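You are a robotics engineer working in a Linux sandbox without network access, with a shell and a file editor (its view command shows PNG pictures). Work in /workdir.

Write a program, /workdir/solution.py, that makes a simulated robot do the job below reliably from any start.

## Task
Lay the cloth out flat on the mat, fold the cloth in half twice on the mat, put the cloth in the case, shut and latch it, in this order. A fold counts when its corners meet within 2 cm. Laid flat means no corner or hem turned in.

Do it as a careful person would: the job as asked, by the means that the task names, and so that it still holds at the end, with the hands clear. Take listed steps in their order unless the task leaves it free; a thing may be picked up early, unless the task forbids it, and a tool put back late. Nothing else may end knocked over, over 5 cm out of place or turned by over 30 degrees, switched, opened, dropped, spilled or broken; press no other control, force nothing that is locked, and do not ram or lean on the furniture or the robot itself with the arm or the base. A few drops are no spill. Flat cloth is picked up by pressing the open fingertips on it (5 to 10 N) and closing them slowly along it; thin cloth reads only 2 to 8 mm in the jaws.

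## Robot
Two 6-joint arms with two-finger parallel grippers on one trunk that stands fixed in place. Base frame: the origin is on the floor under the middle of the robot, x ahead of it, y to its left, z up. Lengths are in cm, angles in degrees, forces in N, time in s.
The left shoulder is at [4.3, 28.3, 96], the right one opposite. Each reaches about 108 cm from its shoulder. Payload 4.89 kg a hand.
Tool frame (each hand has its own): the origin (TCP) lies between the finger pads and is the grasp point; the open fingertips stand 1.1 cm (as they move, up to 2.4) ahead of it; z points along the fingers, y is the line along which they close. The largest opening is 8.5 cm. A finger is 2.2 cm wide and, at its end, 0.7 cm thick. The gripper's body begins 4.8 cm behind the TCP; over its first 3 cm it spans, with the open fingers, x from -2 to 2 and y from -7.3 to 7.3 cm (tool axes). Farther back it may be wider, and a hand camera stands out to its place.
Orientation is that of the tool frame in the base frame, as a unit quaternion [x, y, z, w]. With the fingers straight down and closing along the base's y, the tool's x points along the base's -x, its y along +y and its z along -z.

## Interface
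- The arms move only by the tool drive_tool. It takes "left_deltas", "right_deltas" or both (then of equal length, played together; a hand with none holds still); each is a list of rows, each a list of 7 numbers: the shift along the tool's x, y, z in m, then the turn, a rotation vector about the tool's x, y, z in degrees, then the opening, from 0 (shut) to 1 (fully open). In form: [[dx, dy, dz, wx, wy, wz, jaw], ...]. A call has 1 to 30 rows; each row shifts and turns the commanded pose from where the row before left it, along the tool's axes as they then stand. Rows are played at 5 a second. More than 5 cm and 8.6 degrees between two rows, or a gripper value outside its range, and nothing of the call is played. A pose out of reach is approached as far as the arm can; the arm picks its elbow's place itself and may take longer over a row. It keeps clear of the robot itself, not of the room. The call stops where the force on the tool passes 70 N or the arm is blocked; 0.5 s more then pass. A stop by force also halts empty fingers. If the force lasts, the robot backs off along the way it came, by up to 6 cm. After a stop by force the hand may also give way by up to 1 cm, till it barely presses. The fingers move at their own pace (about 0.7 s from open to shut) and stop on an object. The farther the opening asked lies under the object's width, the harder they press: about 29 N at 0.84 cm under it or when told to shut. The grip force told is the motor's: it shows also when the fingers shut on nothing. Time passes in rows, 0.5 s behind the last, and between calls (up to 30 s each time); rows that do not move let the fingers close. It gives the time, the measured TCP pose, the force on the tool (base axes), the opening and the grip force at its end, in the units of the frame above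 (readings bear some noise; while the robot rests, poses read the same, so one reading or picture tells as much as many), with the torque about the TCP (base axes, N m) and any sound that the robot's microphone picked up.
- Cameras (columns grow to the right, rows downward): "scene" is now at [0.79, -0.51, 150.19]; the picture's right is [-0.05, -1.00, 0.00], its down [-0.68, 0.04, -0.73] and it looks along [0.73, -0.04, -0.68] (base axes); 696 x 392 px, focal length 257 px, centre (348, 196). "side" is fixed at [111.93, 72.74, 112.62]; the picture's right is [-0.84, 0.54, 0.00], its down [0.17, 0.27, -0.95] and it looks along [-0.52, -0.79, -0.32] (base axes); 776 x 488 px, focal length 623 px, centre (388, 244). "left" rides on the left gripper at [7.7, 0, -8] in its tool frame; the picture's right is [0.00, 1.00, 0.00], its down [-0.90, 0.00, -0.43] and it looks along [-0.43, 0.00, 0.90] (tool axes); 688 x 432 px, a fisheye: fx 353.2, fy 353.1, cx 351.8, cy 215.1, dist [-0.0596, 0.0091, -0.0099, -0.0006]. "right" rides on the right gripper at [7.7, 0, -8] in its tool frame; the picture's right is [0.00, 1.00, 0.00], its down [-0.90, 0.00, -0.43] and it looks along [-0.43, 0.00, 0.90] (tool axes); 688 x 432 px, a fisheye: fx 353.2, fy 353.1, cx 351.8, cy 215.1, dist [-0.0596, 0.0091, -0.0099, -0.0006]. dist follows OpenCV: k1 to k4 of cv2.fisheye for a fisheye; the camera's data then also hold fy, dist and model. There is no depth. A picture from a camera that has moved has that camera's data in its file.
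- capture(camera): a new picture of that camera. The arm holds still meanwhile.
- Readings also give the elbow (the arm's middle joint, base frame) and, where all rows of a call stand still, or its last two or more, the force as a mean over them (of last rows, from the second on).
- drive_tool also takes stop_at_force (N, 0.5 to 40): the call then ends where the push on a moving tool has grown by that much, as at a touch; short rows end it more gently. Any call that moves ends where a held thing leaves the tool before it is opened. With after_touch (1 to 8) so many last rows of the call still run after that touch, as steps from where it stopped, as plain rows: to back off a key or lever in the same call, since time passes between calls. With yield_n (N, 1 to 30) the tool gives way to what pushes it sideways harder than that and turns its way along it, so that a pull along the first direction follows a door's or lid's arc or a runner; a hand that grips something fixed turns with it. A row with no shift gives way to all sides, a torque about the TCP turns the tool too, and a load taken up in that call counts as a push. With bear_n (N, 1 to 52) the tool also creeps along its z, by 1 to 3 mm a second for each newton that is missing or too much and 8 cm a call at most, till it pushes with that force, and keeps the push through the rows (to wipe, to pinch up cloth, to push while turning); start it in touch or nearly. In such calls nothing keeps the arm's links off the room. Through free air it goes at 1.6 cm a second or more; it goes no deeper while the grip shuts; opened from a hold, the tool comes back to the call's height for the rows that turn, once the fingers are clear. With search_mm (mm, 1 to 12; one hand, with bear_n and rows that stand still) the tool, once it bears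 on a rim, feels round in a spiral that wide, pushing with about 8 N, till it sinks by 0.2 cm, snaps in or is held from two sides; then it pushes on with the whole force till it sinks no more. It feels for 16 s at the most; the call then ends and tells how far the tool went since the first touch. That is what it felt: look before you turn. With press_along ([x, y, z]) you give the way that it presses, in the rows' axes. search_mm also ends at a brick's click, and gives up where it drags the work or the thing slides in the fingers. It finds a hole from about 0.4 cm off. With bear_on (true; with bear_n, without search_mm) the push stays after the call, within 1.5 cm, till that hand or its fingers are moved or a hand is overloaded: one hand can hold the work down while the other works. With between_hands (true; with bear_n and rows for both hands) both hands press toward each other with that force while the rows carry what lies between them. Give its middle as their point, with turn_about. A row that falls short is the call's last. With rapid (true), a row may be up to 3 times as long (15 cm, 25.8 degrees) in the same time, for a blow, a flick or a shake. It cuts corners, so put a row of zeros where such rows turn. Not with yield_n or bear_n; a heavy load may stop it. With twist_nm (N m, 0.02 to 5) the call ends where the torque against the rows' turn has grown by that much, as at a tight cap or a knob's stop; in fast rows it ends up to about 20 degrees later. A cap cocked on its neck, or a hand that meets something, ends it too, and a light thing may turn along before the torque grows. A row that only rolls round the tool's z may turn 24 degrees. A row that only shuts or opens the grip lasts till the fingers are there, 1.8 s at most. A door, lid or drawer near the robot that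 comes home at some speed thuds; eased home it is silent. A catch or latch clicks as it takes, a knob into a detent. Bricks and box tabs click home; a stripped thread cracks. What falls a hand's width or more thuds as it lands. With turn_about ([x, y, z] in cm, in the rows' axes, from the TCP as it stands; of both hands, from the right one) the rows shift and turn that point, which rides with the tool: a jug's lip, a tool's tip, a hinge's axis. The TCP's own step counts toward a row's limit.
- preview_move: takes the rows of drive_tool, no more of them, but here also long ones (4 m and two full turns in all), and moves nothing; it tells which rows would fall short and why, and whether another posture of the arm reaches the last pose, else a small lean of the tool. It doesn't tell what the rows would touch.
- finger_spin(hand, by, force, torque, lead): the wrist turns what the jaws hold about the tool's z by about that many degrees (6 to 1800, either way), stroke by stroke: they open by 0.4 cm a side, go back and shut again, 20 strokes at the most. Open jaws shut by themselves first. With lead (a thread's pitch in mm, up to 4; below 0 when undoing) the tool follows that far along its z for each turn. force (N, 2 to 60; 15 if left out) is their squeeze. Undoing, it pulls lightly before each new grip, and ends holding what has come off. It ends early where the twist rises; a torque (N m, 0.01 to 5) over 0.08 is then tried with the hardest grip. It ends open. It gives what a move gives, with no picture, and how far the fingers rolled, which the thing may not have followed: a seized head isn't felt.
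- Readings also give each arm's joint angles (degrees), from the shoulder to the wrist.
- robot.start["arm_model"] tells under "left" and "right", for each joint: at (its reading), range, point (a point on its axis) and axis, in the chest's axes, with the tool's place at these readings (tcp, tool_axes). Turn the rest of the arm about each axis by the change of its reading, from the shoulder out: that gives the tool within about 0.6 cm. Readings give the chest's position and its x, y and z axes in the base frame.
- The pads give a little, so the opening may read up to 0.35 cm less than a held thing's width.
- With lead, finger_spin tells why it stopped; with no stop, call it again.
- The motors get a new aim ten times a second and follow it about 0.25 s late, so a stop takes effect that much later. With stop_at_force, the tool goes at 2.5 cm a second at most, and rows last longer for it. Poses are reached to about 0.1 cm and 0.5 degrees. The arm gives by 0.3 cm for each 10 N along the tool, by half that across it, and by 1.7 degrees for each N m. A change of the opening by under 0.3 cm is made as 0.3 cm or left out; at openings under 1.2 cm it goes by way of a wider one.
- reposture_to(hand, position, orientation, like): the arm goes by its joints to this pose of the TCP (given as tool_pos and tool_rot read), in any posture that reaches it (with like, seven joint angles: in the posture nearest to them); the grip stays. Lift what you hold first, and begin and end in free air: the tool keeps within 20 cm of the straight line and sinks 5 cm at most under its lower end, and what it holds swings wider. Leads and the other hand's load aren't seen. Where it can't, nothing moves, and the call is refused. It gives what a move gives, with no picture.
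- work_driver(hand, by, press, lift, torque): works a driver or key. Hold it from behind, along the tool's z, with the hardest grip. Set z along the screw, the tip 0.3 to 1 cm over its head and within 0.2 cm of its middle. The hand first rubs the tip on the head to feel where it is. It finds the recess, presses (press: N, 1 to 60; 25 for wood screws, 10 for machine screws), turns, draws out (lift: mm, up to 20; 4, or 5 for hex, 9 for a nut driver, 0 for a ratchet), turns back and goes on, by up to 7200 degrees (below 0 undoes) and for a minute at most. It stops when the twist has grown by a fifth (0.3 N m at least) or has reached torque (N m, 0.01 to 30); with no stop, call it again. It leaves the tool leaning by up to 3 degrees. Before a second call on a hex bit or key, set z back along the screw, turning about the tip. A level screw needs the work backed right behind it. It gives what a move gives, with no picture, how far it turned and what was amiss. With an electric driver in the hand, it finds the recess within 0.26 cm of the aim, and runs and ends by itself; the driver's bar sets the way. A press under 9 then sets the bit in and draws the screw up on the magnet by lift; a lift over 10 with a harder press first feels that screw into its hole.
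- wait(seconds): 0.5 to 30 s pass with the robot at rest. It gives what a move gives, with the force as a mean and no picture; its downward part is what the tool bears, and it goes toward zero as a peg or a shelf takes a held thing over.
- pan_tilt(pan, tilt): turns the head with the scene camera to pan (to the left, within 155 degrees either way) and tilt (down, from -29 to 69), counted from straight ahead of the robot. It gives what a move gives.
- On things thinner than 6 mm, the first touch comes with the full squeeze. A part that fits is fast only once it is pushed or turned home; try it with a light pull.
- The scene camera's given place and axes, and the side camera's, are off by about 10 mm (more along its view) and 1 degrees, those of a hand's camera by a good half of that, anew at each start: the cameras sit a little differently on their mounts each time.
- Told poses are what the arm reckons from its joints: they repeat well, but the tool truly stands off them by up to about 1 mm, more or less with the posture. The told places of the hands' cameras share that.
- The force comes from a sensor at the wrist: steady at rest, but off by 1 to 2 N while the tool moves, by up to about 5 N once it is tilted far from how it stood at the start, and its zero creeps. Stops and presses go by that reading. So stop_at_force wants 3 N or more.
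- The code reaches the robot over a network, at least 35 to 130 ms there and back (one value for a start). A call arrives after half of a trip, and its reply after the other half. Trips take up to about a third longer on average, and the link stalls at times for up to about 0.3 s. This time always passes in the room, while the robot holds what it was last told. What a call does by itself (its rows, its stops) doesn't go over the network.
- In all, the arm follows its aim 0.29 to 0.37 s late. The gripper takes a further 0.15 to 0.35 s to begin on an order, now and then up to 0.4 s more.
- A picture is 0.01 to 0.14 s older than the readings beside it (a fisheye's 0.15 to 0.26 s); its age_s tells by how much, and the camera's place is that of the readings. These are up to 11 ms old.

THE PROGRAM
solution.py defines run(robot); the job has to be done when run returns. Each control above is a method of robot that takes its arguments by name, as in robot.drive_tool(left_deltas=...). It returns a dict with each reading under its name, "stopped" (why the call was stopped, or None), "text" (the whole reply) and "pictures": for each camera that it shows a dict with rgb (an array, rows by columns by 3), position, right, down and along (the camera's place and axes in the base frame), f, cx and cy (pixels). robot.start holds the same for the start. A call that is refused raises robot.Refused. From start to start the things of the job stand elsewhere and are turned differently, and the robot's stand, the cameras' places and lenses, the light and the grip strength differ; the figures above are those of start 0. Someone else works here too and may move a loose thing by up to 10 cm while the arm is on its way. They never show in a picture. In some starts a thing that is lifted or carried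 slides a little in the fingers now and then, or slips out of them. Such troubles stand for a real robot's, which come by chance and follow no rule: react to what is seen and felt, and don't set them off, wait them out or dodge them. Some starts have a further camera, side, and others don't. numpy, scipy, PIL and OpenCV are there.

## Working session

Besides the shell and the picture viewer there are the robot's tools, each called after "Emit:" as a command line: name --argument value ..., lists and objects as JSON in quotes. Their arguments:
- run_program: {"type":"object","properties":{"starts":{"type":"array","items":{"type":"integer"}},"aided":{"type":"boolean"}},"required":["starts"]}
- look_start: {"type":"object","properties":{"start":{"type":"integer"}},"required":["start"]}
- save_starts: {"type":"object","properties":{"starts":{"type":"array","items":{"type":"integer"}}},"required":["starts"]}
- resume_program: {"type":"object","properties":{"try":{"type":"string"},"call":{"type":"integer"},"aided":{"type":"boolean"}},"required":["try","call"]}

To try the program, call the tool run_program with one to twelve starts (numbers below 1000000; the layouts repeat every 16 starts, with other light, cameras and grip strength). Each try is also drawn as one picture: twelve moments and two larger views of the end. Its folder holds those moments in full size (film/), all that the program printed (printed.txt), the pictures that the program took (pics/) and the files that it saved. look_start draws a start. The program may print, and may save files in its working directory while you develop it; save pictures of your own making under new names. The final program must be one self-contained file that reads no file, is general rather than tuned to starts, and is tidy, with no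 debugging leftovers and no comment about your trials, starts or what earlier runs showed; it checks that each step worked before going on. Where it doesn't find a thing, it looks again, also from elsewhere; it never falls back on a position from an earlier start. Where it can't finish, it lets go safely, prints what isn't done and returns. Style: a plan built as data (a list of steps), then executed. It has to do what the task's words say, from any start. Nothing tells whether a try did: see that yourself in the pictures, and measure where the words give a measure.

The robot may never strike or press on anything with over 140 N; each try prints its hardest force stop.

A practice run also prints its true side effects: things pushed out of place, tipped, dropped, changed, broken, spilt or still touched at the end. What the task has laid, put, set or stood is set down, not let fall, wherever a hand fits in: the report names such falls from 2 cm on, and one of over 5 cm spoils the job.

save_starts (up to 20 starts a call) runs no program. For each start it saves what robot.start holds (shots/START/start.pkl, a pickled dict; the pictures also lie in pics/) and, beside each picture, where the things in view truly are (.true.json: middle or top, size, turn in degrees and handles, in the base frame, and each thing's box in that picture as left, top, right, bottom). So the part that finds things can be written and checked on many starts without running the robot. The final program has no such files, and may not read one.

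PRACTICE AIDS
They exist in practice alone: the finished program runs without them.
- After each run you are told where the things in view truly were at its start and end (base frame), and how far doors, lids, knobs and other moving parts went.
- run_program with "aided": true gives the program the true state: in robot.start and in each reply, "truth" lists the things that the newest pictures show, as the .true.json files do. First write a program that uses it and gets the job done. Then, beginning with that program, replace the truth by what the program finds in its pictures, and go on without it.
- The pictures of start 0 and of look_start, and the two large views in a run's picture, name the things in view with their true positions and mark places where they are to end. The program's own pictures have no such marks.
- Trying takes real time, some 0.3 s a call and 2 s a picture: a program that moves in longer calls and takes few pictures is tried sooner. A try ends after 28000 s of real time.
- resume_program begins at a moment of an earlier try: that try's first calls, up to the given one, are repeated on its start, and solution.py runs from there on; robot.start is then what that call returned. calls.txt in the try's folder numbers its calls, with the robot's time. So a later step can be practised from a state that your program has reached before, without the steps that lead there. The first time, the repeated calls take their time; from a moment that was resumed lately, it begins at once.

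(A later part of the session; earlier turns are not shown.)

```bash
cd /workdir/dev; cat p6_grips.py p7_spread.py
```

```text
# ---------------------------------------------------------------- taking hold of the cloth

LAYER = 0.08                   # the cloth's thickness under a fingertip
PINCH_WIDTH = 4.3              # the jaws' opening at the start of a pinch
SCOOP_DEPTH = 3.8              # how much of a crease is bent up into the jaws
FIRM_HOLD = 0.14               # the least that the jaws read on a pinch that will hold
HEM_INSET = 2.2                # from a corner to the middle of the finger that takes its hem
OVERHANG = 3.1                 # how far a hem is drawn over the table's edge
BRINK_GAP = 0.85               # how far the fingertips stay off that edge
UNHELD = 1.0                   # how much of the overhang stays outside the jaws


class Grip:
    """How the fingers close on the lying cloth; they meet at a point, closing along a way.

    A pinch presses both fingertips on the cloth and takes its top layer alone.  A scoop sets
    one fingertip on the table outside an edge and slides it to the other, which waits on the
    cloth; the hand leans so that both touch, and all layers are bent up into the jaws.
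    """

    def __init__(self, job, hand, point, way, width, layers=0, facing=None):
        self.point, self.way, self.width, self.layers, self.z = point, way, width, layers, job.mat.z
        arm = job.hands.arm[hand]
        facing = -60 * SIDE[hand] if facing is None else facing
        options = []
        for self.yaw in wrap(bearing(way) + np.array([90, -90])):
            self.lean = np.zeros(2)
            leans = [arm.within_reach(self.stance(opening), heading(self.yaw)) - self.stance(opening)
                     for opening in (width, 0)]
            self.lean = max(leans, key=np.linalg.norm)[4:]
            if np.linalg.norm(self.lean) < 35 and arm.can_roll(self.stance(0)):
                options.append((abs(self.yaw - facing), self.yaw, self.lean))
        _, self.yaw, self.lean = min(options, key=lambda option: option[0], default=(None, None, None))

    @classmethod
    def scoop(cls, job, hand, edge, inward, layers):
        grip = cls(job, hand, edge + SCOOP_DEPTH * inward, inward, SCOOP_DEPTH + 0.7, layers, -60)
        if grip.yaw is None:
            raise Trouble(f"the cloth is out of the {hand} hand's reach")
        return grip

    def stance(self, opening):
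        """The hand's pose while the jaws are so far open."""
        retreat = tip_retreat(opening)
        if not self.layers:
            return pose(self.point, self.z - retreat, self.yaw, self.lean)
        tilt = min(self.layers * LAYER / (opening + FINGER), np.radians(max(4, 2 * self.layers)))
        return pose(self.point - (opening / 2 - retreat * tilt) * self.way,
                    self.z - retreat + (opening / 2 + FINGER) * tilt, self.yaw,
                    self.lean + np.degrees(tilt) * self.way)


def look_closely(job, grips, size=20):
    """Bring the hands over their grips; give the silhouette that each one sees there."""
    above = {hand: shifted(grip.stance(grip.width), z=10) for hand, grip in grips.items()}
    openings = dict.fromkeys(grips, 7.0)
    if all(distance(job.hands.pose(hand)[:2], above[hand][:2]) < 6 for hand in grips):
        job.hands.go(above, openings=openings)
    else:
        job.travel(above, openings)
    views = dict(zip(grips, job.eyes.look(*grips)))
    return {hand: Shape(job, [views[hand]], Grid(grips[hand].point, size, 0.1)) for hand in grips}


def close_grips(job, grips):
    """Press the fingertips down and close them slowly; tell whether all hands hold the cloth."""
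    hands = job.hands
    first = {hand: grip.stance(grip.width) for hand, grip in grips.items()}
    hands.go({hand: [shifted(step, z=3.5), shifted(step, z=0.7)] for hand, step in first.items()},
             openings={hand: grip.width for hand, grip in grips.items()})
    scooping = any(grip.layers for grip in grips.values())
    press = {"bear_n": 20 if scooping else 10, "bear_on": True}
    hands.play({hand: [hands.pose(hand)] * 8 for hand in grips}, **press)
    DBG.log("  landed", [(np.round(hands.pose(k)[2] - first[k][2], 2), hands.reading[k + "_ft_torque"]) for k in grips])  #DBG
    shares = np.maximum(np.linspace(0.9, -0.3, 13), 0)
    tracks = {}
    for hand, grip in grips.items():
        sunk = hands.pose(hand)[2] - first[hand][2]
        sway = (0 if scooping else 0.06) * heading(grip.yaw)    # a row that stood still would wait for the jaws
        tracks[hand] = [shifted(grip.stance(share * grip.width), *(row % 2 * sway), z=sunk)
                        for row, share in enumerate(shares)]
    hands.play(tracks, {hand: shares * grip.width for hand, grip in grips.items()}, **press)
    hands.trace({hand: [shifted(hands.pose(hand), z=1.5)] for hand in grips}, 6)
    DBG.log("GRIP", [(k, g.layers, g.width, np.round(g.point, 1), hands.width(k), hands.holds(k)) for k, g in grips.items()])  #DBG
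    return all(hands.thickness(hand) > 0.1 for hand in grips)


def put_back(job, grips):
    """Undo grips: open the fingers the way they closed, and lift them off."""
    shares = np.linspace(0, 1, 7)
    for hand, grip in grips.items():
        job.hands.go({hand: shifted(grip.stance(0), z=0.4)}, 8)
        press = {} if grip.layers else {"bear_n": 8}
        job.hands.play({hand: [shifted(grip.stance(share * grip.width), z=0.3) for share in shares]},
                       {hand: shares * grip.width}, **press)
        job.hands.go({hand: shifted(job.hands.pose(hand), z=5)})


def pinch_at(job, hand, tip, inward, turn=0):
    """A pinch at a tip, across it or (turned by 45 degrees) along one of its sides; None if out of reach."""
    point = tip + 3.3 * heading(bearing(inward) - 0.42 * turn)
    grips = (Grip(job, hand, point, heading(bearing(inward) + 90 + turn + twist), PINCH_WIDTH)
             for twist in (0, 25, -25, 50, -50))
    return next((grip for grip in grips if grip.yaw is not None), None)


def take_tip(job, hand, shape, tip, thickest=0.3):
    """Pinch up a jutting tip; try another way after a miss, a slight hold or one that is too thick."""
    hands = job.hands
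    inward = shape.inward(tip)
    for turn, limit in zip((45, 0, -45, 45), (thickest, thickest, np.inf, np.inf)):
        grip = pinch_at(job, hand, tip, inward, turn)
        if grip:
            close = look_closely(job, {hand: grip})[hand]
            DBG.top("close", close.grid, job.mat.z, close.views, [tip] + close.tips(), [])  #DBG
            seen = close.tip_near(tip, 3.0)
            tip = close.edge_near(tip, inward) if seen is None else seen
            grip = pinch_at(job, hand, tip, inward, turn)
        if not grip:
            raise Trouble(f"the cloth is out of the {hand} hand's reach")
        DBG.log("TURN", turn)  #DBG
        close_grips(job, {hand: grip})
        if FIRM_HOLD < hands.thickness(hand) < limit:
            return
        put_back(job, {hand: grip})
    raise Trouble("the fingers did not get hold of the cloth")


def slide_cloth(job, starts, goals):
    """Press both hands' shut fingers on the cloth, slide it over the table and lift them off."""
    hands, mat = job.hands, job.mat

    def stances(points, height):
        line = points["left"] - points["right"]
        return {hand: hem_pose(job, hand, point, height, 0, np.linalg.norm(line) + 4, -across(unit(line)))
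                for hand, point in points.items()}

    job.travel(stances(starts, 4), dict.fromkeys(HANDS, 0))
    hands.go(stances(starts, 0.4), 10)
    hands.play({hand: [hands.pose(hand)] * 9 for hand in HANDS}, bear_n=7, bear_on=True)
    hands.trace({hand: [at_height(step, hands.pose(hand)[2])] for hand, step in stances(goals, 0).items()},
                6, bear_n=7, bear_on=True)
    hands.go({hand: shifted(hands.pose(hand), z=5) for hand in HANDS})


def hem_pose(job, hand, point, height, lean, span, inward=None, opening=0.0):
    """One of two hands on a hem; the closer they are, the more they slant apart."""
    inward = heading(job.mat.yaw) if inward is None else inward
    return edge_pose(np.append(point, job.mat.z + height), inward, -SIDE[hand] * across(inward), lean,
                     np.interp(span, (9, 21), (16, 0)), opening)


def at_brink(job, places, *stations):
    """Routes of both hands before the table's edge, through stations (gap, height, opening)."""
    return {hand: [hem_pose(job, hand, job.mat.place(job.brink - gap, y), height, 65, places["left"] - places["right"],
                            opening=opening) for gap, height, opening in stations] for hand, y in places.items()}


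def view_overhang(job, places, inset):
    """Look at a hem that droops over the table's edge; give the y and the overhang so far in from each end."""
    mat, ahead = job.mat, heading(job.mat.yaw)
    job.hands.go({hand: [at_height(job.hands.pose(hand), mat.z + 6), *route]
                  for hand, route in at_brink(job, places, (7, 2, 5)).items()}, 14, dict.fromkeys(HANDS, 5.0))
    seen, overhangs = {}, {}
    for hand, view in zip(HANDS, job.eyes.look(*HANDS)):
        point, outward = mat.place(job.brink, places[hand]), SIDE[hand] * across(ahead)
        close = Shape(job, [view], DrapedGrid(job, point, 16, 0.1), mat.z - 0.1)
        DBG.top("brink", close.grid, mat.z - 0.1, [view], [point])  #DBG
        hem = close.edge_near(point - 2 * ahead, ahead)
        end = close.edge_near(hem + 1.3 * ahead + inset * outward, -outward)
        x, seen[hand] = mat.local(close.edge_near(end - inset * outward - 1.3 * ahead, ahead))
        overhangs[hand] = job.brink - x
    DBG.cloth("at brink"); DBG.log("places", *[np.round(list(d.values()), 2) for d in (places, seen, overhangs)], "brink", mat.place(job.brink, 0))  #DBG
    return seen, overhangs


def grip_overhang(job, places):
    """Brush the drooping hem up with the lower fingers and take it by its faces, which leaves no crease."""
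    hands = job.hands
    hands.go(at_brink(job, places, (4, -3.6, 5), (BRINK_GAP, -3.6, 5)), 12)
    DBG.cloth("under"); DBG.log("force", hands.force("left"), hands.force("right"))  #DBG
    hands.go(at_brink(job, places, (BRINK_GAP, -2.2, 5), (1.7, -0.6, 5), (BRINK_GAP, -0.2, 5)), 4)
    DBG.photo(job, "left"); DBG.cloth("brushed")  #DBG
    openings = 5.0 * np.maximum(np.linspace(1, -0.3, 7), 0)
    hands.play(at_brink(job, places, *[(BRINK_GAP, 0.1, opening) for opening in openings[:-1]]),
               dict.fromkeys(HANDS, openings[1:]))
    hands.go(at_brink(job, places, (0, 2.5, 0)), 8)
    DBG.log("FACE", [round(hands.thickness(h), 2) for h in HANDS], [hands.pose(h)[:3] for h in HANDS]); DBG.cloth("face")  #DBG
    if not all(map(hands.holds, HANDS)):
        hands.go(at_brink(job, places, (-4, 1.5, 0)), 8)
        slip_off(job, -heading(job.mat.yaw), *HANDS)
        raise Trouble("the fingers did not get hold of the hem")


def take_hem(job, shape, ends, inset=HEM_INSET):
    """Slide the cloth till a hem droops over the table's edge, and take it; give how much each hand holds."""
    mat, along = job.mat, unit(ends[0] - ends[1])
    inward = -across(along)
    starts = {hand: shape.edge_near(end - SIDE[hand] * inset * along, inward) + (OVERHANG + 0.9) * inward
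              for hand, end in zip(HANDS, ends)}
    places = {hand: middle_line(job) + SIDE[hand] * (distance(*starts.values()) + 0.3) / 2 for hand in HANDS}
    for _ in range(3):
        slide_cloth(job, starts, {hand: mat.place(job.brink + 0.9, y) for hand, y in places.items()})
        places, overhangs = view_overhang(job, places, inset)
        if min(overhangs.values()) > OVERHANG - 1.0:
            break
        starts = {hand: mat.place(job.brink + 0.9 + max(OVERHANG - overhangs[hand], 0), y) for hand, y in places.items()}
    grip_overhang(job, places)
    return {hand: overhang - UNHELD for hand, overhang in overhangs.items()}


def take_edges(job, edges, layers, inset=None):
    """Scoop up edges, given by a point and the way inward for each hand, where a close look shows them.

    With an inset, each hand takes its edge so far from the outer end.
    """
    def grips_at(edges):
        return {hand: Grip.scoop(job, hand, point, inward, layers) for hand, (point, inward) in edges.items()}

    seen = {}
    for hand, close in look_closely(job, grips_at(edges)).items():
        point, inward = edges[hand]
        outward = -SIDE[hand] * across(inward)
        if inset:
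            point = close.edge_near(point + 1.5 * inward + inset * outward, -outward) - 1.5 * inward - inset * outward
        point = close.edge_near(point, inward)
        DBG.log("  edge", hand, np.round(edges[hand][0], 1), np.round(point - edges[hand][0], 2))  #DBG
        if distance(point, edges[hand][0]) > 2:
            DBG.top("lost", close.grid, job.mat.z, close.views, [point], [])  #DBG
            raise Trouble("the cloth's edge is no longer there")
        seen[hand] = point, inward
    grips = grips_at(seen)
    for _ in range(2):
        if close_grips(job, grips):
            return grips
        put_back(job, grips)
    raise Trouble("the fingers did not get hold of the cloth")


def carry(job, routes, speed=15.0):
    """Move the cloth, and make sure that it is still held."""
    try:
        job.hands.go(routes, speed)
    except Trouble as trouble:
        raise Rumpled(trouble) from trouble
    if not all(map(job.hands.holds, routes)):
        raise Rumpled("the cloth slipped out of the fingers")


def let_go(job, *hands):
    job.hands.set_opening(dict.fromkeys(hands, 3.0))
    job.hands.go({hand: shifted(job.hands.pose(hand), z=7) for hand in hands}, 10)


def slip_off(job, way, *hands):
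    """Open the leaning hands a little and draw them off the laid edge, along a way."""
    job.hands.set_opening(dict.fromkeys(hands, 1.6))
    now = {hand: job.hands.pose(hand) for hand in hands}
    job.hands.go({hand: [shifted(step, *(4 * way), z=0.5), shifted(step, *(5 * way), z=5)]
                  for hand, step in now.items()}, 7)


def iron(job, edges, length):
    """Pin the cloth behind each edge with one fingertip, and stroke the edge flat with the other."""
    hands = job.hands
    starts = {}
    for hand, (edge, inward) in edges.items():
        yaw = wrap(bearing(inward) + 90 + 30 * SIDE[hand], 180) - 30 * SIDE[hand]
        starts[hand] = hands.arm[hand].within_reach(pose(edge + length * inward, job.mat.z, yaw), heading(yaw))
    job.travel({hand: shifted(start, z=4) for hand, start in starts.items()}, dict.fromkeys(edges, 0))
    hands.go({hand: shifted(start, z=0.7) for hand, start in starts.items()}, 10)
    hands.play({hand: [hands.pose(hand)] * 6 for hand in edges}, bear_n=7)
    openings = np.minimum(np.arange(1, 9) / 7, 1) * (length - 0.3)
    hands.play({hand: [shifted(hands.pose(hand), *(-opening / 2 * inward), z=-tip_retreat(opening))
                       for opening in openings] for hand, (_, inward) in edges.items()},
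               dict.fromkeys(edges, openings), bear_n=7)
    hands.go({hand: shifted(hands.pose(hand), z=5) for hand in edges})


def abreast(job, stations, span):
    """Routes for both hands side by side, through stations (x, y, height, lean) over the mat."""
    return {hand: [job.hands.arm[hand].within_reach(
        hem_pose(job, hand, job.mat.place(x, y + SIDE[hand] * span / 2), height, lean, span), heading(job.mat.yaw))
        for x, y, height, lean in stations] for hand in HANDS}


def hang_abreast(job, station, span):
    """Lift the cloth by both hands and swing them side by side to a station."""
    now = {hand: job.hands.pose(hand) for hand in HANDS}
    goal = {hand: route[0] for hand, route in abreast(job, [station], span).items()}
    line = (now["left"] - now["right"])[:2]
    routes = {hand: [] for hand in HANDS}
    for share in np.linspace(0, 1, 6)[1:]:
        steps = {hand: now[hand] + share * (goal[hand] - now[hand]) for hand in HANDS}
        middle = (steps["left"] + steps["right"])[:2] / 2
        half = heading(bearing(line) + share * wrap(job.mat.yaw + 90 - bearing(line))) / 2
        half *= (1 - share) * np.linalg.norm(line) + share * span
        for hand, step in steps.items():
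            z = now[hand][2] + min(2 * share, 1) * (goal[hand][2] - now[hand][2])
            routes[hand].append(pose(middle + SIDE[hand] * half, z, step[3], step[4:]))
    carry(job, routes, 14)


def pull_taut(job, longest):
    """Move the hands apart till the cloth between them is taut; give their span."""
    hands = job.hands
    pull = np.append(across(heading(job.mat.yaw)), np.zeros(4)) * (longest - hand_span(job)) / 2
    hands.touch({hand: hands.pose(hand) + SIDE[hand] * pull for hand in HANDS}, 3.0)
    DBG.log("STRETCHED", round(hand_span(job), 1), hands.width("left"), hands.width("right")); DBG.photo(job)  #DBG
    return hand_span(job) - 0.4


def middle_line(job):
    """The y in the mat's axes about which both hands reach well."""
    return float(np.clip(-job.mat.centre[1], -4, 12))


def hand_span(job):
    return distance(job.hands.pose("left")[:2], job.hands.pose("right")[:2])


# ---------------------------------------------------------------- laying the cloth out

MARGIN = 2.0                   # from the mat's near edge to the laid cloth


def near_line(job):
    return MARGIN - job.mat.size[0] / 2


def trail_out(job):
    """Hang the cloth from the left hand and trail it toward the left; give its shape and far tip."""
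    hands, mat = job.hands, job.mat
    start, end = mat.place(-7, middle_line(job) - 13), mat.place(-7, middle_line(job) + 29)
    carry(job, {"left": [at_height(hands.pose("left"), mat.z + 28), pose(start, mat.z + 37, -90)]}, 18)
    hands.wait()
    carry(job, {"left": [pose(start + (0, 4), mat.z + 31, -90), pose(end - (0, 12), mat.z + 4, -90),
                         pose(end, mat.z + 1.5, -90)]}, 13)
    shape = look_at_cloth(job, end - (0, 27), ["right"])
    return shape, shape.contour[np.argmax(np.linalg.norm(shape.contour - end, axis=1))]


def lay_away(job, longest, drop):
    """Hang the cloth taut between both hands and trail it onto the table, away from the robot."""
    start, end, y = near_line(job) - 4.5, near_line(job) + drop, middle_line(job)
    hang_abreast(job, (start, y, drop + 2, 0), min(hand_span(job), longest - 6))
    span = pull_taut(job, longest)
    carry(job, abreast(job, [(start + 3, y, drop - 4, 0), (end - 7, y, 4, 0), (end, y, 1.5, 0)], span), 10)


def lay_toward(job):
    """Hang the cloth by the hem that is held and trail it onto the mat, toward the robot."""
    hem, side = near_line(job), job.side
    hang_abreast(job, (hem + side + 6, 0, side + 0.5, 20), hand_span(job))
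    span = pull_taut(job, max(side - 2 * HEM_INSET, hand_span(job)) + 0.5)
    carry(job, abreast(job, [(hem + side + 1, 0, side - 6, 25), (hem + 10, 0, 4.5, 42), (hem + 2, 0, 1.3, 48)], span), 9)
    slip_off(job, -heading(job.mat.yaw), *HANDS)


def first_tip(job, shape):
    """A tip that the left hand can pinch; after a setback, another one."""
    tips = [tip for tip in shape.tips()
            if job.mat.local(tip)[0] > job.brink + 2 and pinch_at(job, "left", tip, shape.inward(tip))]
    if tips:
        return tips[job.setbacks % min(len(tips), 3)]
    return shape.contour[np.argmin(np.linalg.norm(shape.contour - job.hands.arm["left"].base[:2], axis=1))]


def open_up(job, shape):
    """From a heap to a cloth that lies open, with a free hem toward the robot.

    Trailed from any point, the cloth's far tip is a corner; trailed from that, the opposite one.
    Held at these two and trailed again, it is a triangle whose apex is a neighbour of both.
    """
    hands = job.hands
    tip = first_tip(job, shape)
    for enough in (0.87, 0.85, 0.75):
        job.rest("right")
        take_tip(job, "left", shape, tip)
        shape, tip = trail_out(job)
        DBG.log("LENGTH", round(distance(tip, hands.pose("left")[:2]), 1))  #DBG
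        if distance(tip, hands.pose("left")[:2]) > enough * job.side:
            break
        let_go(job, "left")
    else:
        raise Trouble("no corner of the cloth came free")
    take_tip(job, "right", shape, tip)
    lay_away(job, 1.3 * job.side, 0.82 * job.side)
    let_go(job, "left")
    held = hands.pose("right")[:2]
    shape = look_at_cloth(job, held + (-10, 17), ["left"])
    apex = shape.contour[np.argmin(shape.contour[:, 0])]
    if shape.area < 0.75 * job.side ** 2 and distance(apex, held) > 0.62 * job.side:
        take_tip(job, "left", shape, apex, thickest=0.275)
        lay_away(job, job.side - 2, job.side - 2)
        let_go(job, "left")
    let_go(job, "right")


def near_hem(job, shape):
    """The left and right ends of a long, straight stretch of outline that faces the robot, or None."""
    left, right = shape.corners()[[0, 3]]
    along, offsets = unit(left - right), shape.contour - right
    ways = offsets[np.abs(offsets @ across(along)) < 1.8] @ along
    if not len(ways) or not 0.75 * job.side < np.ptp(ways) < job.side + 3:
        return None
    ends = right + np.outer([ways.max(), ways.min()], along)
    DBG.log("hem?", ends.ravel(), round(distance(*ends), 1), "bulge", round(shape.gaps(np.linspace(*ends, 20)).max(), 1), "sq", [round(shape.squareness(e)) for e in shape.quad()[[0, 3]]])  #DBG
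    on_table = job.mat.local(ends)[:, 0].min() > job.brink + 0.3
    return ends if on_table and shape.gaps(np.linspace(*ends, 20)).max() < 2.5 else None


def blunt_corners(job, shape):
    """Corners of an open cloth that are turned in a little: each one's place, way inward and depth."""
    corners = shape.corners()
    sides = side_lengths(corners)
    whole = np.abs(sides - job.side) < 1.8
    square = whole[3] and np.abs(outside_hull(shape.contour, corners)).mean() < 0.5
    return [(corner, unit(corners[index - 2] - corner), gap)
            for index, (corner, gap) in enumerate(zip(corners, shape.gaps(corners)))
            if BLUNT < gap < 3 and square and (whole.all() or index in (0, 3))]


def spread_cloth(job):
    """Lay the cloth out flat on the mat."""
    shape = current_shape(job)
    done = []
    while not lies_flat(job, shape):
        if len(done) > 14:
            raise Trouble("the cloth would not lie flat")
        layings = [deed for deed in done if deed != "ironed"]
        openness = shape.area / job.side ** 2
        hem = near_hem(job, shape) if openness > (0.56 if "opened" in layings[-2:] or not done else 0.75) else None
        blunt = blunt_corners(job, shape) if openness > 0.9 and done[-1:] != ["ironed"] else []
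        DBG.log("CHOOSE", done, round(openness, 2), hem is not None, len(blunt))  #DBG
        if hem is None:
            open_up(job, shape)
            done.append("opened")
        elif blunt:
            for corner, inward, gap in blunt:
                hand = "left" if inward[1] < 0 else "right"
                job.rest(OTHER[hand])
                iron(job, {hand: (corner, inward)}, min(2 * gap + 2.5, 7))
            done.append("ironed")
        elif distance(*hem) > job.side - 2 and layings[-1:] != ["toward"]:
            take_hem(job, shape, hem)
            lay_toward(job)
            done.append("toward")
        else:
            take_hem(job, shape, hem, min(4.0, (distance(*hem) - 16) / 2))
            lay_away(job, job.side - 2, job.side - 2)
            let_go(job, *HANDS)
            done.append("away")
        shape = look_at_cloth(job, job.mat.place(-3, middle_line(job) / 2))
    job.side, job.shape = side_lengths(shape.corners()).mean(), shape
```

```bash
cd /workdir/dev; cat dbg.py e45.py e48.py; cat /tmp/an5.py
```

```text
import os, pickle, time
np.set_printoptions(precision=2, suppress=True, linewidth=200)
class TimeUp(Exception): pass
def pick():
    for i in range(999):
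        try: os.close(os.open('/tmp/lock%d'%i,os.O_CREAT|os.O_EXCL)); return i
        except FileExistsError: pass
class _Debug:
    def __init__(s): s.f=None; s.n=0; s.views=[]; s.t=0; s.truth={}; s.t0=time.time(); s.calls=0
    def log(s,*a):
        if s.f is None: s.f=open('log.txt','w')
        print('[%d %.0fs]'%(s.calls,s.t),*a,file=s.f,flush=True)
    def drive(s,h,opt):
        r=h.reading; s.t=r['time_s']
        extra=[l for l in r['text'].split('\n') if any(w in l for w in ('sound','heard','click','thud','short'))]
        s.log('  drive',opt or '',' | '.join('%s %s w%.2f F%s'%(k[0],np.round(h.pose(k),1),h.width(k),np.round(h.force(k),1)) for k in HANDS),(r['stopped'] or '')[:90],extra or '')
    def view(s,v):
        s.log('  view',v.camera,len(s.views)); s.views.append(v)
        if len(s.views)>12: s.views[-13]=None
        pickle.dump((v.camera,v.picture,v.tool_axes,v.position,v.axes,dict(s.truth)),open('view%03d.pkl'%(len(s.views)-1),'wb')) if s.keep else None
    keep=False
    def wrap(s,robot):
        class W:
            def __getattr__(w,k):
                a=getattr(robot,k)
                if k in('start','Refused'): return a
                def f(**kw):
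                    if s.t>s.limit: s.log('TIME LIMIT'); raise TimeUp()
                    r=a(**kw); s.calls+=1
                    for t in r.get('truth') or []: s.truth.setdefault(t['name'],{}).update(t)
                    return r
                return f
        for t in robot.start.get('truth') or []: s.truth.setdefault(t['name'],{}).update(t)
        return W()
    def cloth(s,tag=''):
        t=s.truth.get('cloth')
        if t: s.log('TRUE cloth',tag,t['own_corners'],'top',t['top_z'],s.gaps())
    def gaps(s):
        t=s.truth.get('cloth')
        if not t: return ''
        K=np.array(t['own_corners']); return 'd01,12,23,30,02,13=%s open %.2f'%(np.round([distance(K[a],K[b]) for a,b in((0,1),(1,2),(2,3),(3,0),(0,2),(1,3))],1),t['lies_open'])
    def save(s,name,img):
        s.n+=1; cv2.imwrite('d%03d_%s.jpg'%(s.n,name),img); s.log('  saved d%03d_%s'%(s.n,name))
    def top(s,name,grid,z,views,marks=(),lines=()):
        ims=[]
        for v in views:
            im=v.from_above(grid,z,np.ascontiguousarray(v.picture['rgb'][:,:,::-1]))
            px=lambda p:tuple(int(round(x)) for x in ((np.asarray(p[:2])-grid.origin)/grid.cell)[::-1])
            for l in lines: cv2.polylines(im,[np.array([px(p) for p in l])],True,(255,255,255),1)
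            t=s.truth.get('cloth')
            if t:
                for p in t['own_corners']: cv2.circle(im,px(p),4,(0,255,0),1)
            for p in marks: cv2.drawMarker(im,px(p),(0,0,255),cv2.MARKER_CROSS,9,1)
            ims.append(im[::-1,::-1])
        s.save(name,np.hstack(ims))
    stop_at=99; most=99; limit=1e9
    def stop(s,i): return i>=s.stop_at
    def give_up(s,n): return n>=s.most
    def photo(s,job,cam=None):
        if cam: im=job.robot.capture(camera=cam)['pictures'][cam]['rgb'][60:,100:600,::-1]
        else:
            try:
                p=job.robot.capture(camera='side')['pictures']['side']; v=View('side',p); c=np.array(s.truth['cloth']['centre']) if 'cloth' in s.truth else np.append(job.mat.centre,80)
                x,y=np.clip(v.pixels(c).astype(int),(130,130),(640,355)); im=p['rgb'][y-130:y+130,x-130:x+130,::-1]
            except Exception: im=job.robot.capture(camera='scene')['pictures']['scene']['rgb'][20:320,190:500,::-1]
        s.save('photo',np.ascontiguousarray(im))
    def state(s,job,name):
        d={k:v for k,v in job.__dict__.items() if k not in('robot','hands','eyes','shape')}
        for k in('mat','case','home'):
            if d.get(k) is not None: d[k]=dict(d[k].__dict__)
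        pickle.dump(dict(d=d,cast=job.eyes.cast,error=job.eyes.error,model=job.robot.start['arm_model'],opening=job.hands.opening,empty=job.hands.empty,calls=s.calls),open('state_%s_%d.pkl'%(name,s.calls),'wb'))
    def load(s,robot,path):
        st=pickle.load(open(path,'rb')); robot.start['arm_model']=st['model']; s.calls=st['calls']
        if 'left_tool_pos' not in robot.start: robot.start.update(robot.wait(seconds=.5))
        job=Job(robot); job.__dict__.update(st['d'])
        for k,c in(('mat',Mat),('case',Case),('home',Case)):
            if st['d'].get(k) is not None: setattr(job,k,c(**st['d'][k]))
        job.eyes.cast,job.eyes.error=st['cast'],st['error']; job.hands.opening=st['opening']; job.hands.empty=st['empty']
        return job
DBG=_Debug()




def run(robot):
    DBG.limit=700; DBG.stop_at=6
    try: execute(Job(DBG.wrap(robot)))
    except TimeUp: print('time up')
def run(robot):
    DBG.stop_at=6; DBG.most=1
    job=DBG.load(DBG.wrap(robot), '/workdir/runs/079_start53/state_4_158.pkl')
    execute(job,4)
import re,sys,glob,numpy as np
from ast import literal_eval as L
tot=[]
for d in sorted(sum((glob.glob('runs/'+a+'_*') for a in sys.argv[1:]),[])):
    out=[];K=None;dr=[];turn=0
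    for l in open(d+'/log.txt'):
        m=re.search(r'TRUE cloth look (\[\[.*?\]\]).*open ([\d.]+)',l)
        if m: K=np.array(L(m[1])); out.append('<%s>'%m[2])
        m=re.search(r'TURN (\S+)',l)
        if m: turn=int(m[1])
        m=re.search(r"GRIP \[\('(\w+)', 0, ([\d.]+), array\(\[ *([-\d.]+) *, *([-\d.]+) *\]\), ([\d.]+)",l)
        if m:
            g=np.array([float(m[3]),float(m[4])]); dg=np.linalg.norm(K[:,:2]-g,axis=1); kg=dg.argmin()
            out.append('%s%d/%d:%s'%(m[1][0],kg,turn,m[5][1:])+('*' if float(m[5])<0.14 else '')+('(%.0f)'%dg.min() if dg.min()>4.5 else ''))
            tot.append((kg%2,dg.min(),float(m[5]),abs(turn)))
        m=re.search(r'\[\d+ (\d+)s\] (STEP|TROUBLE|LENGTH|STRETCHED|FACE|VARIANT|CHOOSE) (.*)',l)
        if m:
            k=m[2]; 
            if k=='STEP': out.append('\n   @%s %s:'%(m[1],m[3])) if any(w in m[3] for w in('cloth',)) else None
            elif k=='TROUBLE': out.append('!!%s!!'%m[3][:45])
            elif k=='FACE': out.append('FACE'+m[3][:m[3].index(']')+1])
            elif k=='CHOOSE': out.append('|')
            else: out.append(k[0]+m[3].split()[0] if k!='VARIANT' else m[3])
        if 'flat?' in l: out.append('f?')
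    print(d[-2:],' '.join(out))
tot=np.array(tot)
for k in range(2):
  for t in (0,45):
    s=tot[(tot[:,0]==k)&(tot[:,1]<4.5)&(tot[:,3]==t)]; print('parity',k,'turn',t,len(s),'miss',(s[:,2]<0.14).sum(),'thick',(s[:,2]>0.3).sum())
```

```bash
cd /workdir/dev; sed -n 1,360p p3_vision.py
```

```text
# ---------------------------------------------------------------- pictures

UNSEEN, OTHER_THING, TABLE, MAT, YELLOW, TEAL = range(6)


def chroma(rgb):
    """Red and blue against green as log ratios, and the brightness."""
    light = cv2.GaussianBlur(np.asarray(rgb, np.float32), (0, 0), 0.8) + 6
    ratios = np.log(light[..., ::2] / light[..., 1:2])
    return ratios, light.max(axis=2)


def colour_cast(view):
    """How a camera tints the brown table top."""
    ratios, brightness = chroma(view.picture["rgb"])
    top = Grid((92, 0), (56, 100), 1.0)
    samples = view.from_above(top, TABLE_GUESS, ratios)[view.from_above(top, TABLE_GUESS, brightness) > 35]
    samples = samples[(samples[:, 1] > -0.6) & (samples[:, 0] - samples[:, 1] > 0.1) & (samples[:, 0] > -0.1)]
    if len(samples) < 300:
        return None
    centre = np.median(samples, axis=0)
    for _ in range(3):
        gaps = np.linalg.norm(samples - centre, axis=1)
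        centre = np.median(samples[gaps <= np.median(gaps)], axis=0)
    return centre - (0.19, -0.23)


def classify(rgb, cast):
    ratios, brightness = chroma(rgb)
    red, blue = np.moveaxis(ratios - cast, 2, 0)
    kinds = np.full(red.shape, OTHER_THING, np.uint8)
    lit = brightness > 28
    kinds[lit & (red - blue > 0.18) & (red > 0.06)] = TABLE
    kinds[lit & (blue - red > 0.12) & (blue > 0.06)] = MAT
    kinds[lit & (red < -0.42) & (blue < 0.14)] = TEAL
    kinds[lit & (blue < -0.45) & (red > -0.15) & (red < 0.1 - 0.45 * blue)] = YELLOW
    kinds[(kinds == TABLE) & ~thick(kinds == TABLE, 3)] = OTHER_THING    # streaks of sheen on the cloth
    return kinds


def grown(mask, cells):
    disc = cv2.getStructuringElement(cv2.MORPH_ELLIPSE, (2 * cells + 1,) * 2)
    return cv2.dilate(mask.astype(np.uint8), disc) > 0


def thick(mask, cells):
    """The mask without its thin streaks."""
    return grown(~grown(~mask, cells), cells)


def largest_patch(mask):
    count, labels, stats, _ = cv2.connectedComponentsWithStats(mask.astype(np.uint8))
    if count < 2:
        return np.zeros(mask.shape, bool)
    return labels == 1 + np.argmax(stats[1:, cv2.CC_STAT_AREA])


def outline(mask):
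    """The outer boundary of the largest patch, as (row, column) pairs."""
    contours, _ = cv2.findContours(mask.astype(np.uint8), cv2.RETR_EXTERNAL, cv2.CHAIN_APPROX_NONE)
    if not contours:
        return np.zeros((0, 2), int)
    return max(contours, key=cv2.contourArea)[:, 0, ::-1]


class Grid:
    """A window of square cells on the table; rows run along x and columns along y."""

    def __init__(self, centre, size, cell):
        self.cell = cell
        self.origin = np.asarray(centre[:2]) - np.asarray(size) / 2
        shape = np.round(np.broadcast_to(size, 2) / cell).astype(int)
        self.points = self.place(np.moveaxis(np.indices(shape), 0, 2))

    def place(self, cells):
        return self.origin + np.asarray(cells) * self.cell

    def at_level(self, z):
        return np.dstack([self.points, np.full(self.points.shape[:2], z)])


class DrapedGrid(Grid):
    """A grid that droops over the table's near edge as the cloth does."""

    RADIUS = 1.6

    def __init__(self, job, centre, size, cell):
        super().__init__(centre, size, cell)
        over = np.maximum(job.brink - job.mat.local(self.points)[..., 0], 0)
        bend = np.minimum(over / self.RADIUS, np.pi / 2)
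        back, down = over - self.RADIUS * np.sin(bend), over + self.RADIUS * (1 - np.cos(bend) - bend)
        self.droop = np.dstack([back[..., None] * heading(job.mat.yaw), -down])

    def at_level(self, z):
        return super().at_level(z) + self.droop


class View:
    """A picture, with the kind of thing in each pixel and the camera's corrected place."""

    def __init__(self, camera, picture, tool_axes=None):
        self.camera, self.picture, self.tool_axes = camera, picture, tool_axes
        self.kinds = None
        self.focal = np.array([picture["f"], picture.get("fy", picture["f"])])
        self.middle = np.array([picture["cx"], picture["cy"]])
        self.fisheye = np.array(picture["dist"]) if picture.get("model") == "fisheye" else None
        self.mount(np.zeros(6))

    def mount(self, error):
        """Correct for a hand camera's shift and turn on its mount."""
        self.position = np.array(self.picture["position"], float)
        self.axes = np.column_stack([self.picture[name] for name in ("right", "down", "along")])
        if self.tool_axes is not None:
            self.position += self.tool_axes @ error[:3]
            self.axes = self.axes @ Rotation.from_rotvec(error[3:], degrees=True).as_matrix()

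    def pixels(self, points):
        local = (points - self.position) @ self.axes
        radius = np.maximum(np.linalg.norm(local[..., :2], axis=-1), 1e-9)
        angle = np.minimum(np.arctan2(radius, local[..., 2]), 1.25)
        if self.fisheye is None:
            reach = np.tan(angle)
        else:
            reach = angle * np.polyval([*self.fisheye[::-1], 1], angle ** 2)
        return self.middle + self.focal * local[..., :2] * (reach / radius)[..., None]

    def rays(self, pixels):
        flat = (np.asarray(pixels, float) - self.middle) / self.focal
        if self.fisheye is not None:
            flat = cv2.fisheye.undistortPoints(flat[None], np.eye(3), self.fisheye)[0]
        return np.column_stack([flat, np.ones(len(flat))]) @ self.axes.T

    def shadow(self, rays, z):
        """Where rays from the camera meet the level z."""
        return self.position[:2] + rays[:, :2] * ((z - self.position[2]) / rays[:, 2])[:, None]

    def from_above(self, grid, z, layer=None):
        """What the camera sees in each cell of a grid at level z."""
        where = self.pixels(grid.at_level(z)).astype(np.float32)
        return cv2.remap(self.kinds if layer is None else layer, where, None, cv2.INTER_NEAREST)


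class Eyes:
    """The cameras, with what has been learnt of their tint and their mounts."""

    def __init__(self, robot, hands):
        self.robot, self.hands = robot, hands
        self.cast = {}
        self.error = {camera: np.zeros(6) for camera in (*HANDS, "scene")}

    def look(self, *cameras):
        self.hands.wait()
        views = []
        for camera in cameras:
            picture = self.robot.capture(camera=camera)["pictures"][camera]
            view = View(camera, picture, self.hands.frame(camera)[1] if camera in HANDS else None)
            view.mount(self.error[camera])
            if self.cast.get(camera) is None:
                self.cast[camera] = colour_cast(view)
            view.kinds = classify(picture["rgb"], 0 if self.cast[camera] is None else self.cast[camera])
            DBG.view(view)  #DBG
            views.append(view)
        return views


# ---------------------------------------------------------------- the mat

MAT_THICKNESS = 0.2


@dataclass
class Mat:
    centre: np.ndarray
    yaw: float
    size: np.ndarray
    z: float

    def local(self, points):
        ahead = heading(self.yaw)
        return (points - self.centre) @ np.column_stack([ahead, across(ahead)])

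    def place(self, x, y):
        ahead = heading(self.yaw)
        return self.centre + x * ahead + y * across(ahead)

    def overhang(self, points):
        return (np.abs(self.local(points)) - self.size / 2).max(axis=-1)


def spot_mat(view):
    """The mat's rough place in the head camera's picture, or None."""
    grid = Grid((88, 0), (70, 160), 0.5)
    blue = view.from_above(grid, TABLE_GUESS) == MAT
    blue = largest_patch(cv2.morphologyEx(blue.astype(np.uint8), cv2.MORPH_OPEN, np.ones((5, 5))))
    if blue.sum() * grid.cell ** 2 < 350:
        return None
    centre, size, yaw = cv2.minAreaRect(grid.points[blue].astype(np.float32))
    return Mat(np.array(centre), wrap(yaw, 90), np.full(2, max(size)), TABLE_GUESS)


def mat_edge_pixels(view, mat):
    """Pixels on the boundary between the mat and the bare table."""
    ratios, _ = chroma(view.picture["rgb"])
    blueness = ratios[..., 1] - ratios[..., 0]
    is_mat, is_table = view.kinds == MAT, view.kinds == TABLE
    if not is_mat.any() or not is_table.any():
        return np.zeros((0, 2))
    level = (np.median(blueness[is_mat]) + np.median(blueness[is_table])) / 2
    bluer = blueness > level
    solid = [~grown(~mask, 2) for mask in (is_mat, is_table, view.kinds == OTHER_THING)]
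    edge = bluer & grown(~bluer, 1) & grown(solid[0], 5) & grown(solid[1], 6)
    edge &= ~grown(solid[2] | (view.kinds >= YELLOW), 6)
    pixels = np.argwhere(edge)[::3, ::-1].astype(float)
    if len(pixels):
        pixels = pixels[np.abs(mat.overhang(view.shadow(view.rays(pixels), mat.z))) < 6]
    return pixels


def calibrate(views, mat):
    """Fit the mat and both hand cameras' mount errors to the mat's edges in many views."""
    edges = [(view, mat_edge_pixels(view, mat)) for view in views]
    edges = [(view, pixels) for view, pixels in edges if len(pixels) > 30]
    if any(sum(view.camera == hand for view, _ in edges) < 3 for hand in HANDS):
        raise Trouble("the mat's edges do not show in enough pictures")

    def unpack(values):
        return Mat(values[:2], values[2], values[3:5], mat.z), dict(zip(HANDS, values[5:].reshape(2, 6)))

    def misfit(values):
        fitted, errors = unpack(values)
        gaps = [0.3 * values[5:]]
        for view, pixels in edges:
            view.mount(errors[view.camera])
            gaps.append(fitted.overhang(view.shadow(view.rays(pixels), mat.z)))
        return np.concatenate(gaps)

    values = np.concatenate([mat.centre, [mat.yaw], mat.size, np.zeros(12)])
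    for scale in (1.0, 0.15):
        fit = least_squares(misfit, values, loss="cauchy", f_scale=scale, max_nfev=25)
        values = fit.x
    DBG.log("calib", np.round(values, 2), "med", np.round(np.median(np.abs(fit.fun)), 3), [len(p) for _, p in edges])  #DBG
    if np.median(np.abs(fit.fun)) > 0.2:
        raise Trouble("the pictures of the mat do not agree")
    return unpack(values)


def find_brink(views, mat):
    """Where the table ends toward the robot, as an x in the mat's axes."""
    xs = -mat.size[0] / 2 - np.arange(1, 20, 0.1)
    lines = np.array([[np.append(mat.place(x, y), mat.z - MAT_THICKNESS) for x in xs] for y in range(-25, 26)])
    ends = []
    for view in views:
        for kinds in cv2.remap(view.kinds, view.pixels(lines).astype(np.float32), None, cv2.INTER_NEAREST):
            end = np.argmax(kinds != TABLE)
            if end > 0 and (kinds[end:end + 20] == OTHER_THING).all():
                ends.append(xs[end])
    agreeing = np.abs(np.subtract.outer(ends, ends)) < 0.4
    DBG.log("brink", np.percentile(ends or [0], [10, 30, 50, 70, 90]), len(ends), agreeing.sum(axis=1).max(initial=0))  #DBG
    if agreeing.sum(axis=1).max(initial=0) < 25:
        raise Trouble("the table's edge does not show")
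    return float(np.median(np.array(ends)[agreeing[agreeing.sum(axis=1).argmax()]]))


# ---------------------------------------------------------------- the case

CASE_HALF = 9.3                # half the outer width of the square box
CASE_HEIGHT = 5.8
HINGE_BACK = 9.5               # hinge axis behind the box's middle
LID_LENGTH = 18.9
LID_OPEN = 112.0
LATCH_FRONT = 9.9              # latch pivot ahead of the box's middle
LATCH_HEIGHT = 3.8
LATCH_LENGTH = 2.5


@dataclass
class Case:
    centre: np.ndarray
    yaw: float                 # the way that its latch faces
    z: float
    lid: float = LID_OPEN

    def place(self, front, left=0.0, up=0.0):
        ahead = heading(self.yaw)
        return np.append(self.centre + front * ahead + left * across(ahead), self.z + up)

    def on_lid(self, out, left=0.0, above=0.0, angle=None):
        """A point so far out from the hinge and so far off the lid's outer face."""
        c, s = heading(self.lid if angle is None else angle)
        return self.place(out * c - above * s - HINGE_BACK, left, CASE_HEIGHT + out * s + above * c)

    def box_corners(self):
        return np.array([self.place(a * CASE_HALF, b * CASE_HALF, up)
                         for a in (-1, 1) for b in (-1, 1) for up in (0, CASE_HEIGHT)])

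    def lid_corners(self, ceiling):
        """The corners of as much of the lid as lies under a given level."""
        length = min(LID_LENGTH, (ceiling - self.z - CASE_HEIGHT) / max(heading(self.lid)[1], 0.01))
        return np.array([self.on_lid(out, side * CASE_HALF, above)
                         for out in (0, length) for side in (-1, 1) for above in (0, 0.25)])

    def lid_surface(self):
        """Points all over the lid, to keep the arm clear of."""
        return np.array([self.on_lid(out, left) for out in np.linspace(0, LID_LENGTH + 1, 9)
                         for left in np.linspace(-CASE_HALF, CASE_HALF, 9)])


def case_outline(view):
    """Rays to the case's outline, but for the stretches where something hides it."""
    teal = largest_patch(cv2.morphologyEx((view.kinds == TEAL).astype(np.uint8), cv2.MORPH_CLOSE, np.ones((7, 7))))
    cells = outline(teal)[::3]
    dark = np.asarray(view.picture["rgb"]).max(axis=2) < 62
    hidden = (view.kinds == YELLOW) | ~grown(~(dark & (view.kinds == OTHER_THING)), 2)
    hidden[[0, -1]] = hidden[:, [0, -1]] = True
    cells = cells[~grown(hidden, 7)[tuple(cells.T)]]
    rays = view.rays(cells[:, ::-1]) if len(cells) > 20 else np.zeros((0, 3))
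    return rays[rays[:, 2] < -0.3 * np.linalg.norm(rays, axis=1)]


def case_misfit(case, outlines):
    """How far each point of the seen outlines lies from the outline that this case would have."""
    gaps = []
    for view, rays in outlines:
        parts = case.box_corners(), case.lid_corners(view.position[2] - 1)
        points = view.shadow(rays, case.z)
        gap = np.min([outside_hull(points, view.shadow(part - view.position, case.z)) for part in parts], axis=0)
        gaps.append(gap * rays[:, 2] / np.linalg.norm(rays, axis=1))
    return np.concatenate(gaps)


def fit_case(views, guesses, free_lid=False):
    """The case whose outline suits the views best, and the share of outline that it explains."""
    outlines = [(view, case_outline(view)) for view in views]
    outlines = [(view, rays) for view, rays in outlines if len(rays) > 20]
    if not outlines:
        return guesses[0], 0.0

    def refine(guess, scale):
        def unpack(values):
            return replace(guess, centre=values[:2], yaw=values[2], lid=values[3] if free_lid else guess.lid)

        start = [*guess.centre, guess.yaw] + [guess.lid] * free_lid
        fit = least_squares(lambda values: case_misfit(unpack(values), outlines), start, loss="cauchy",
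                            f_scale=scale, max_nfev=15, x_scale=[1, 1, 4, 4][:len(start)])
        return unpack(fit.x), float(np.mean(np.abs(fit.fun) < 0.5))

    return max((refine(refine(guess, 2.0)[0], 0.3) for guess in guesses), key=lambda result: result[1])


def spot_case(view, z):
    """The rough middle of the case in the head camera's picture, or None."""
    grid = Grid((88, 0), (70, 180), 0.5)
    teal = largest_patch(view.from_above(grid, z + CASE_HEIGHT / 2) == TEAL)
    if teal.sum() * grid.cell ** 2 < 80:
        return None
    points = grid.points[teal]
    span = np.linalg.norm(points - view.position[:2], axis=1)
    return points[span < span.min() + 22].mean(axis=0)
```

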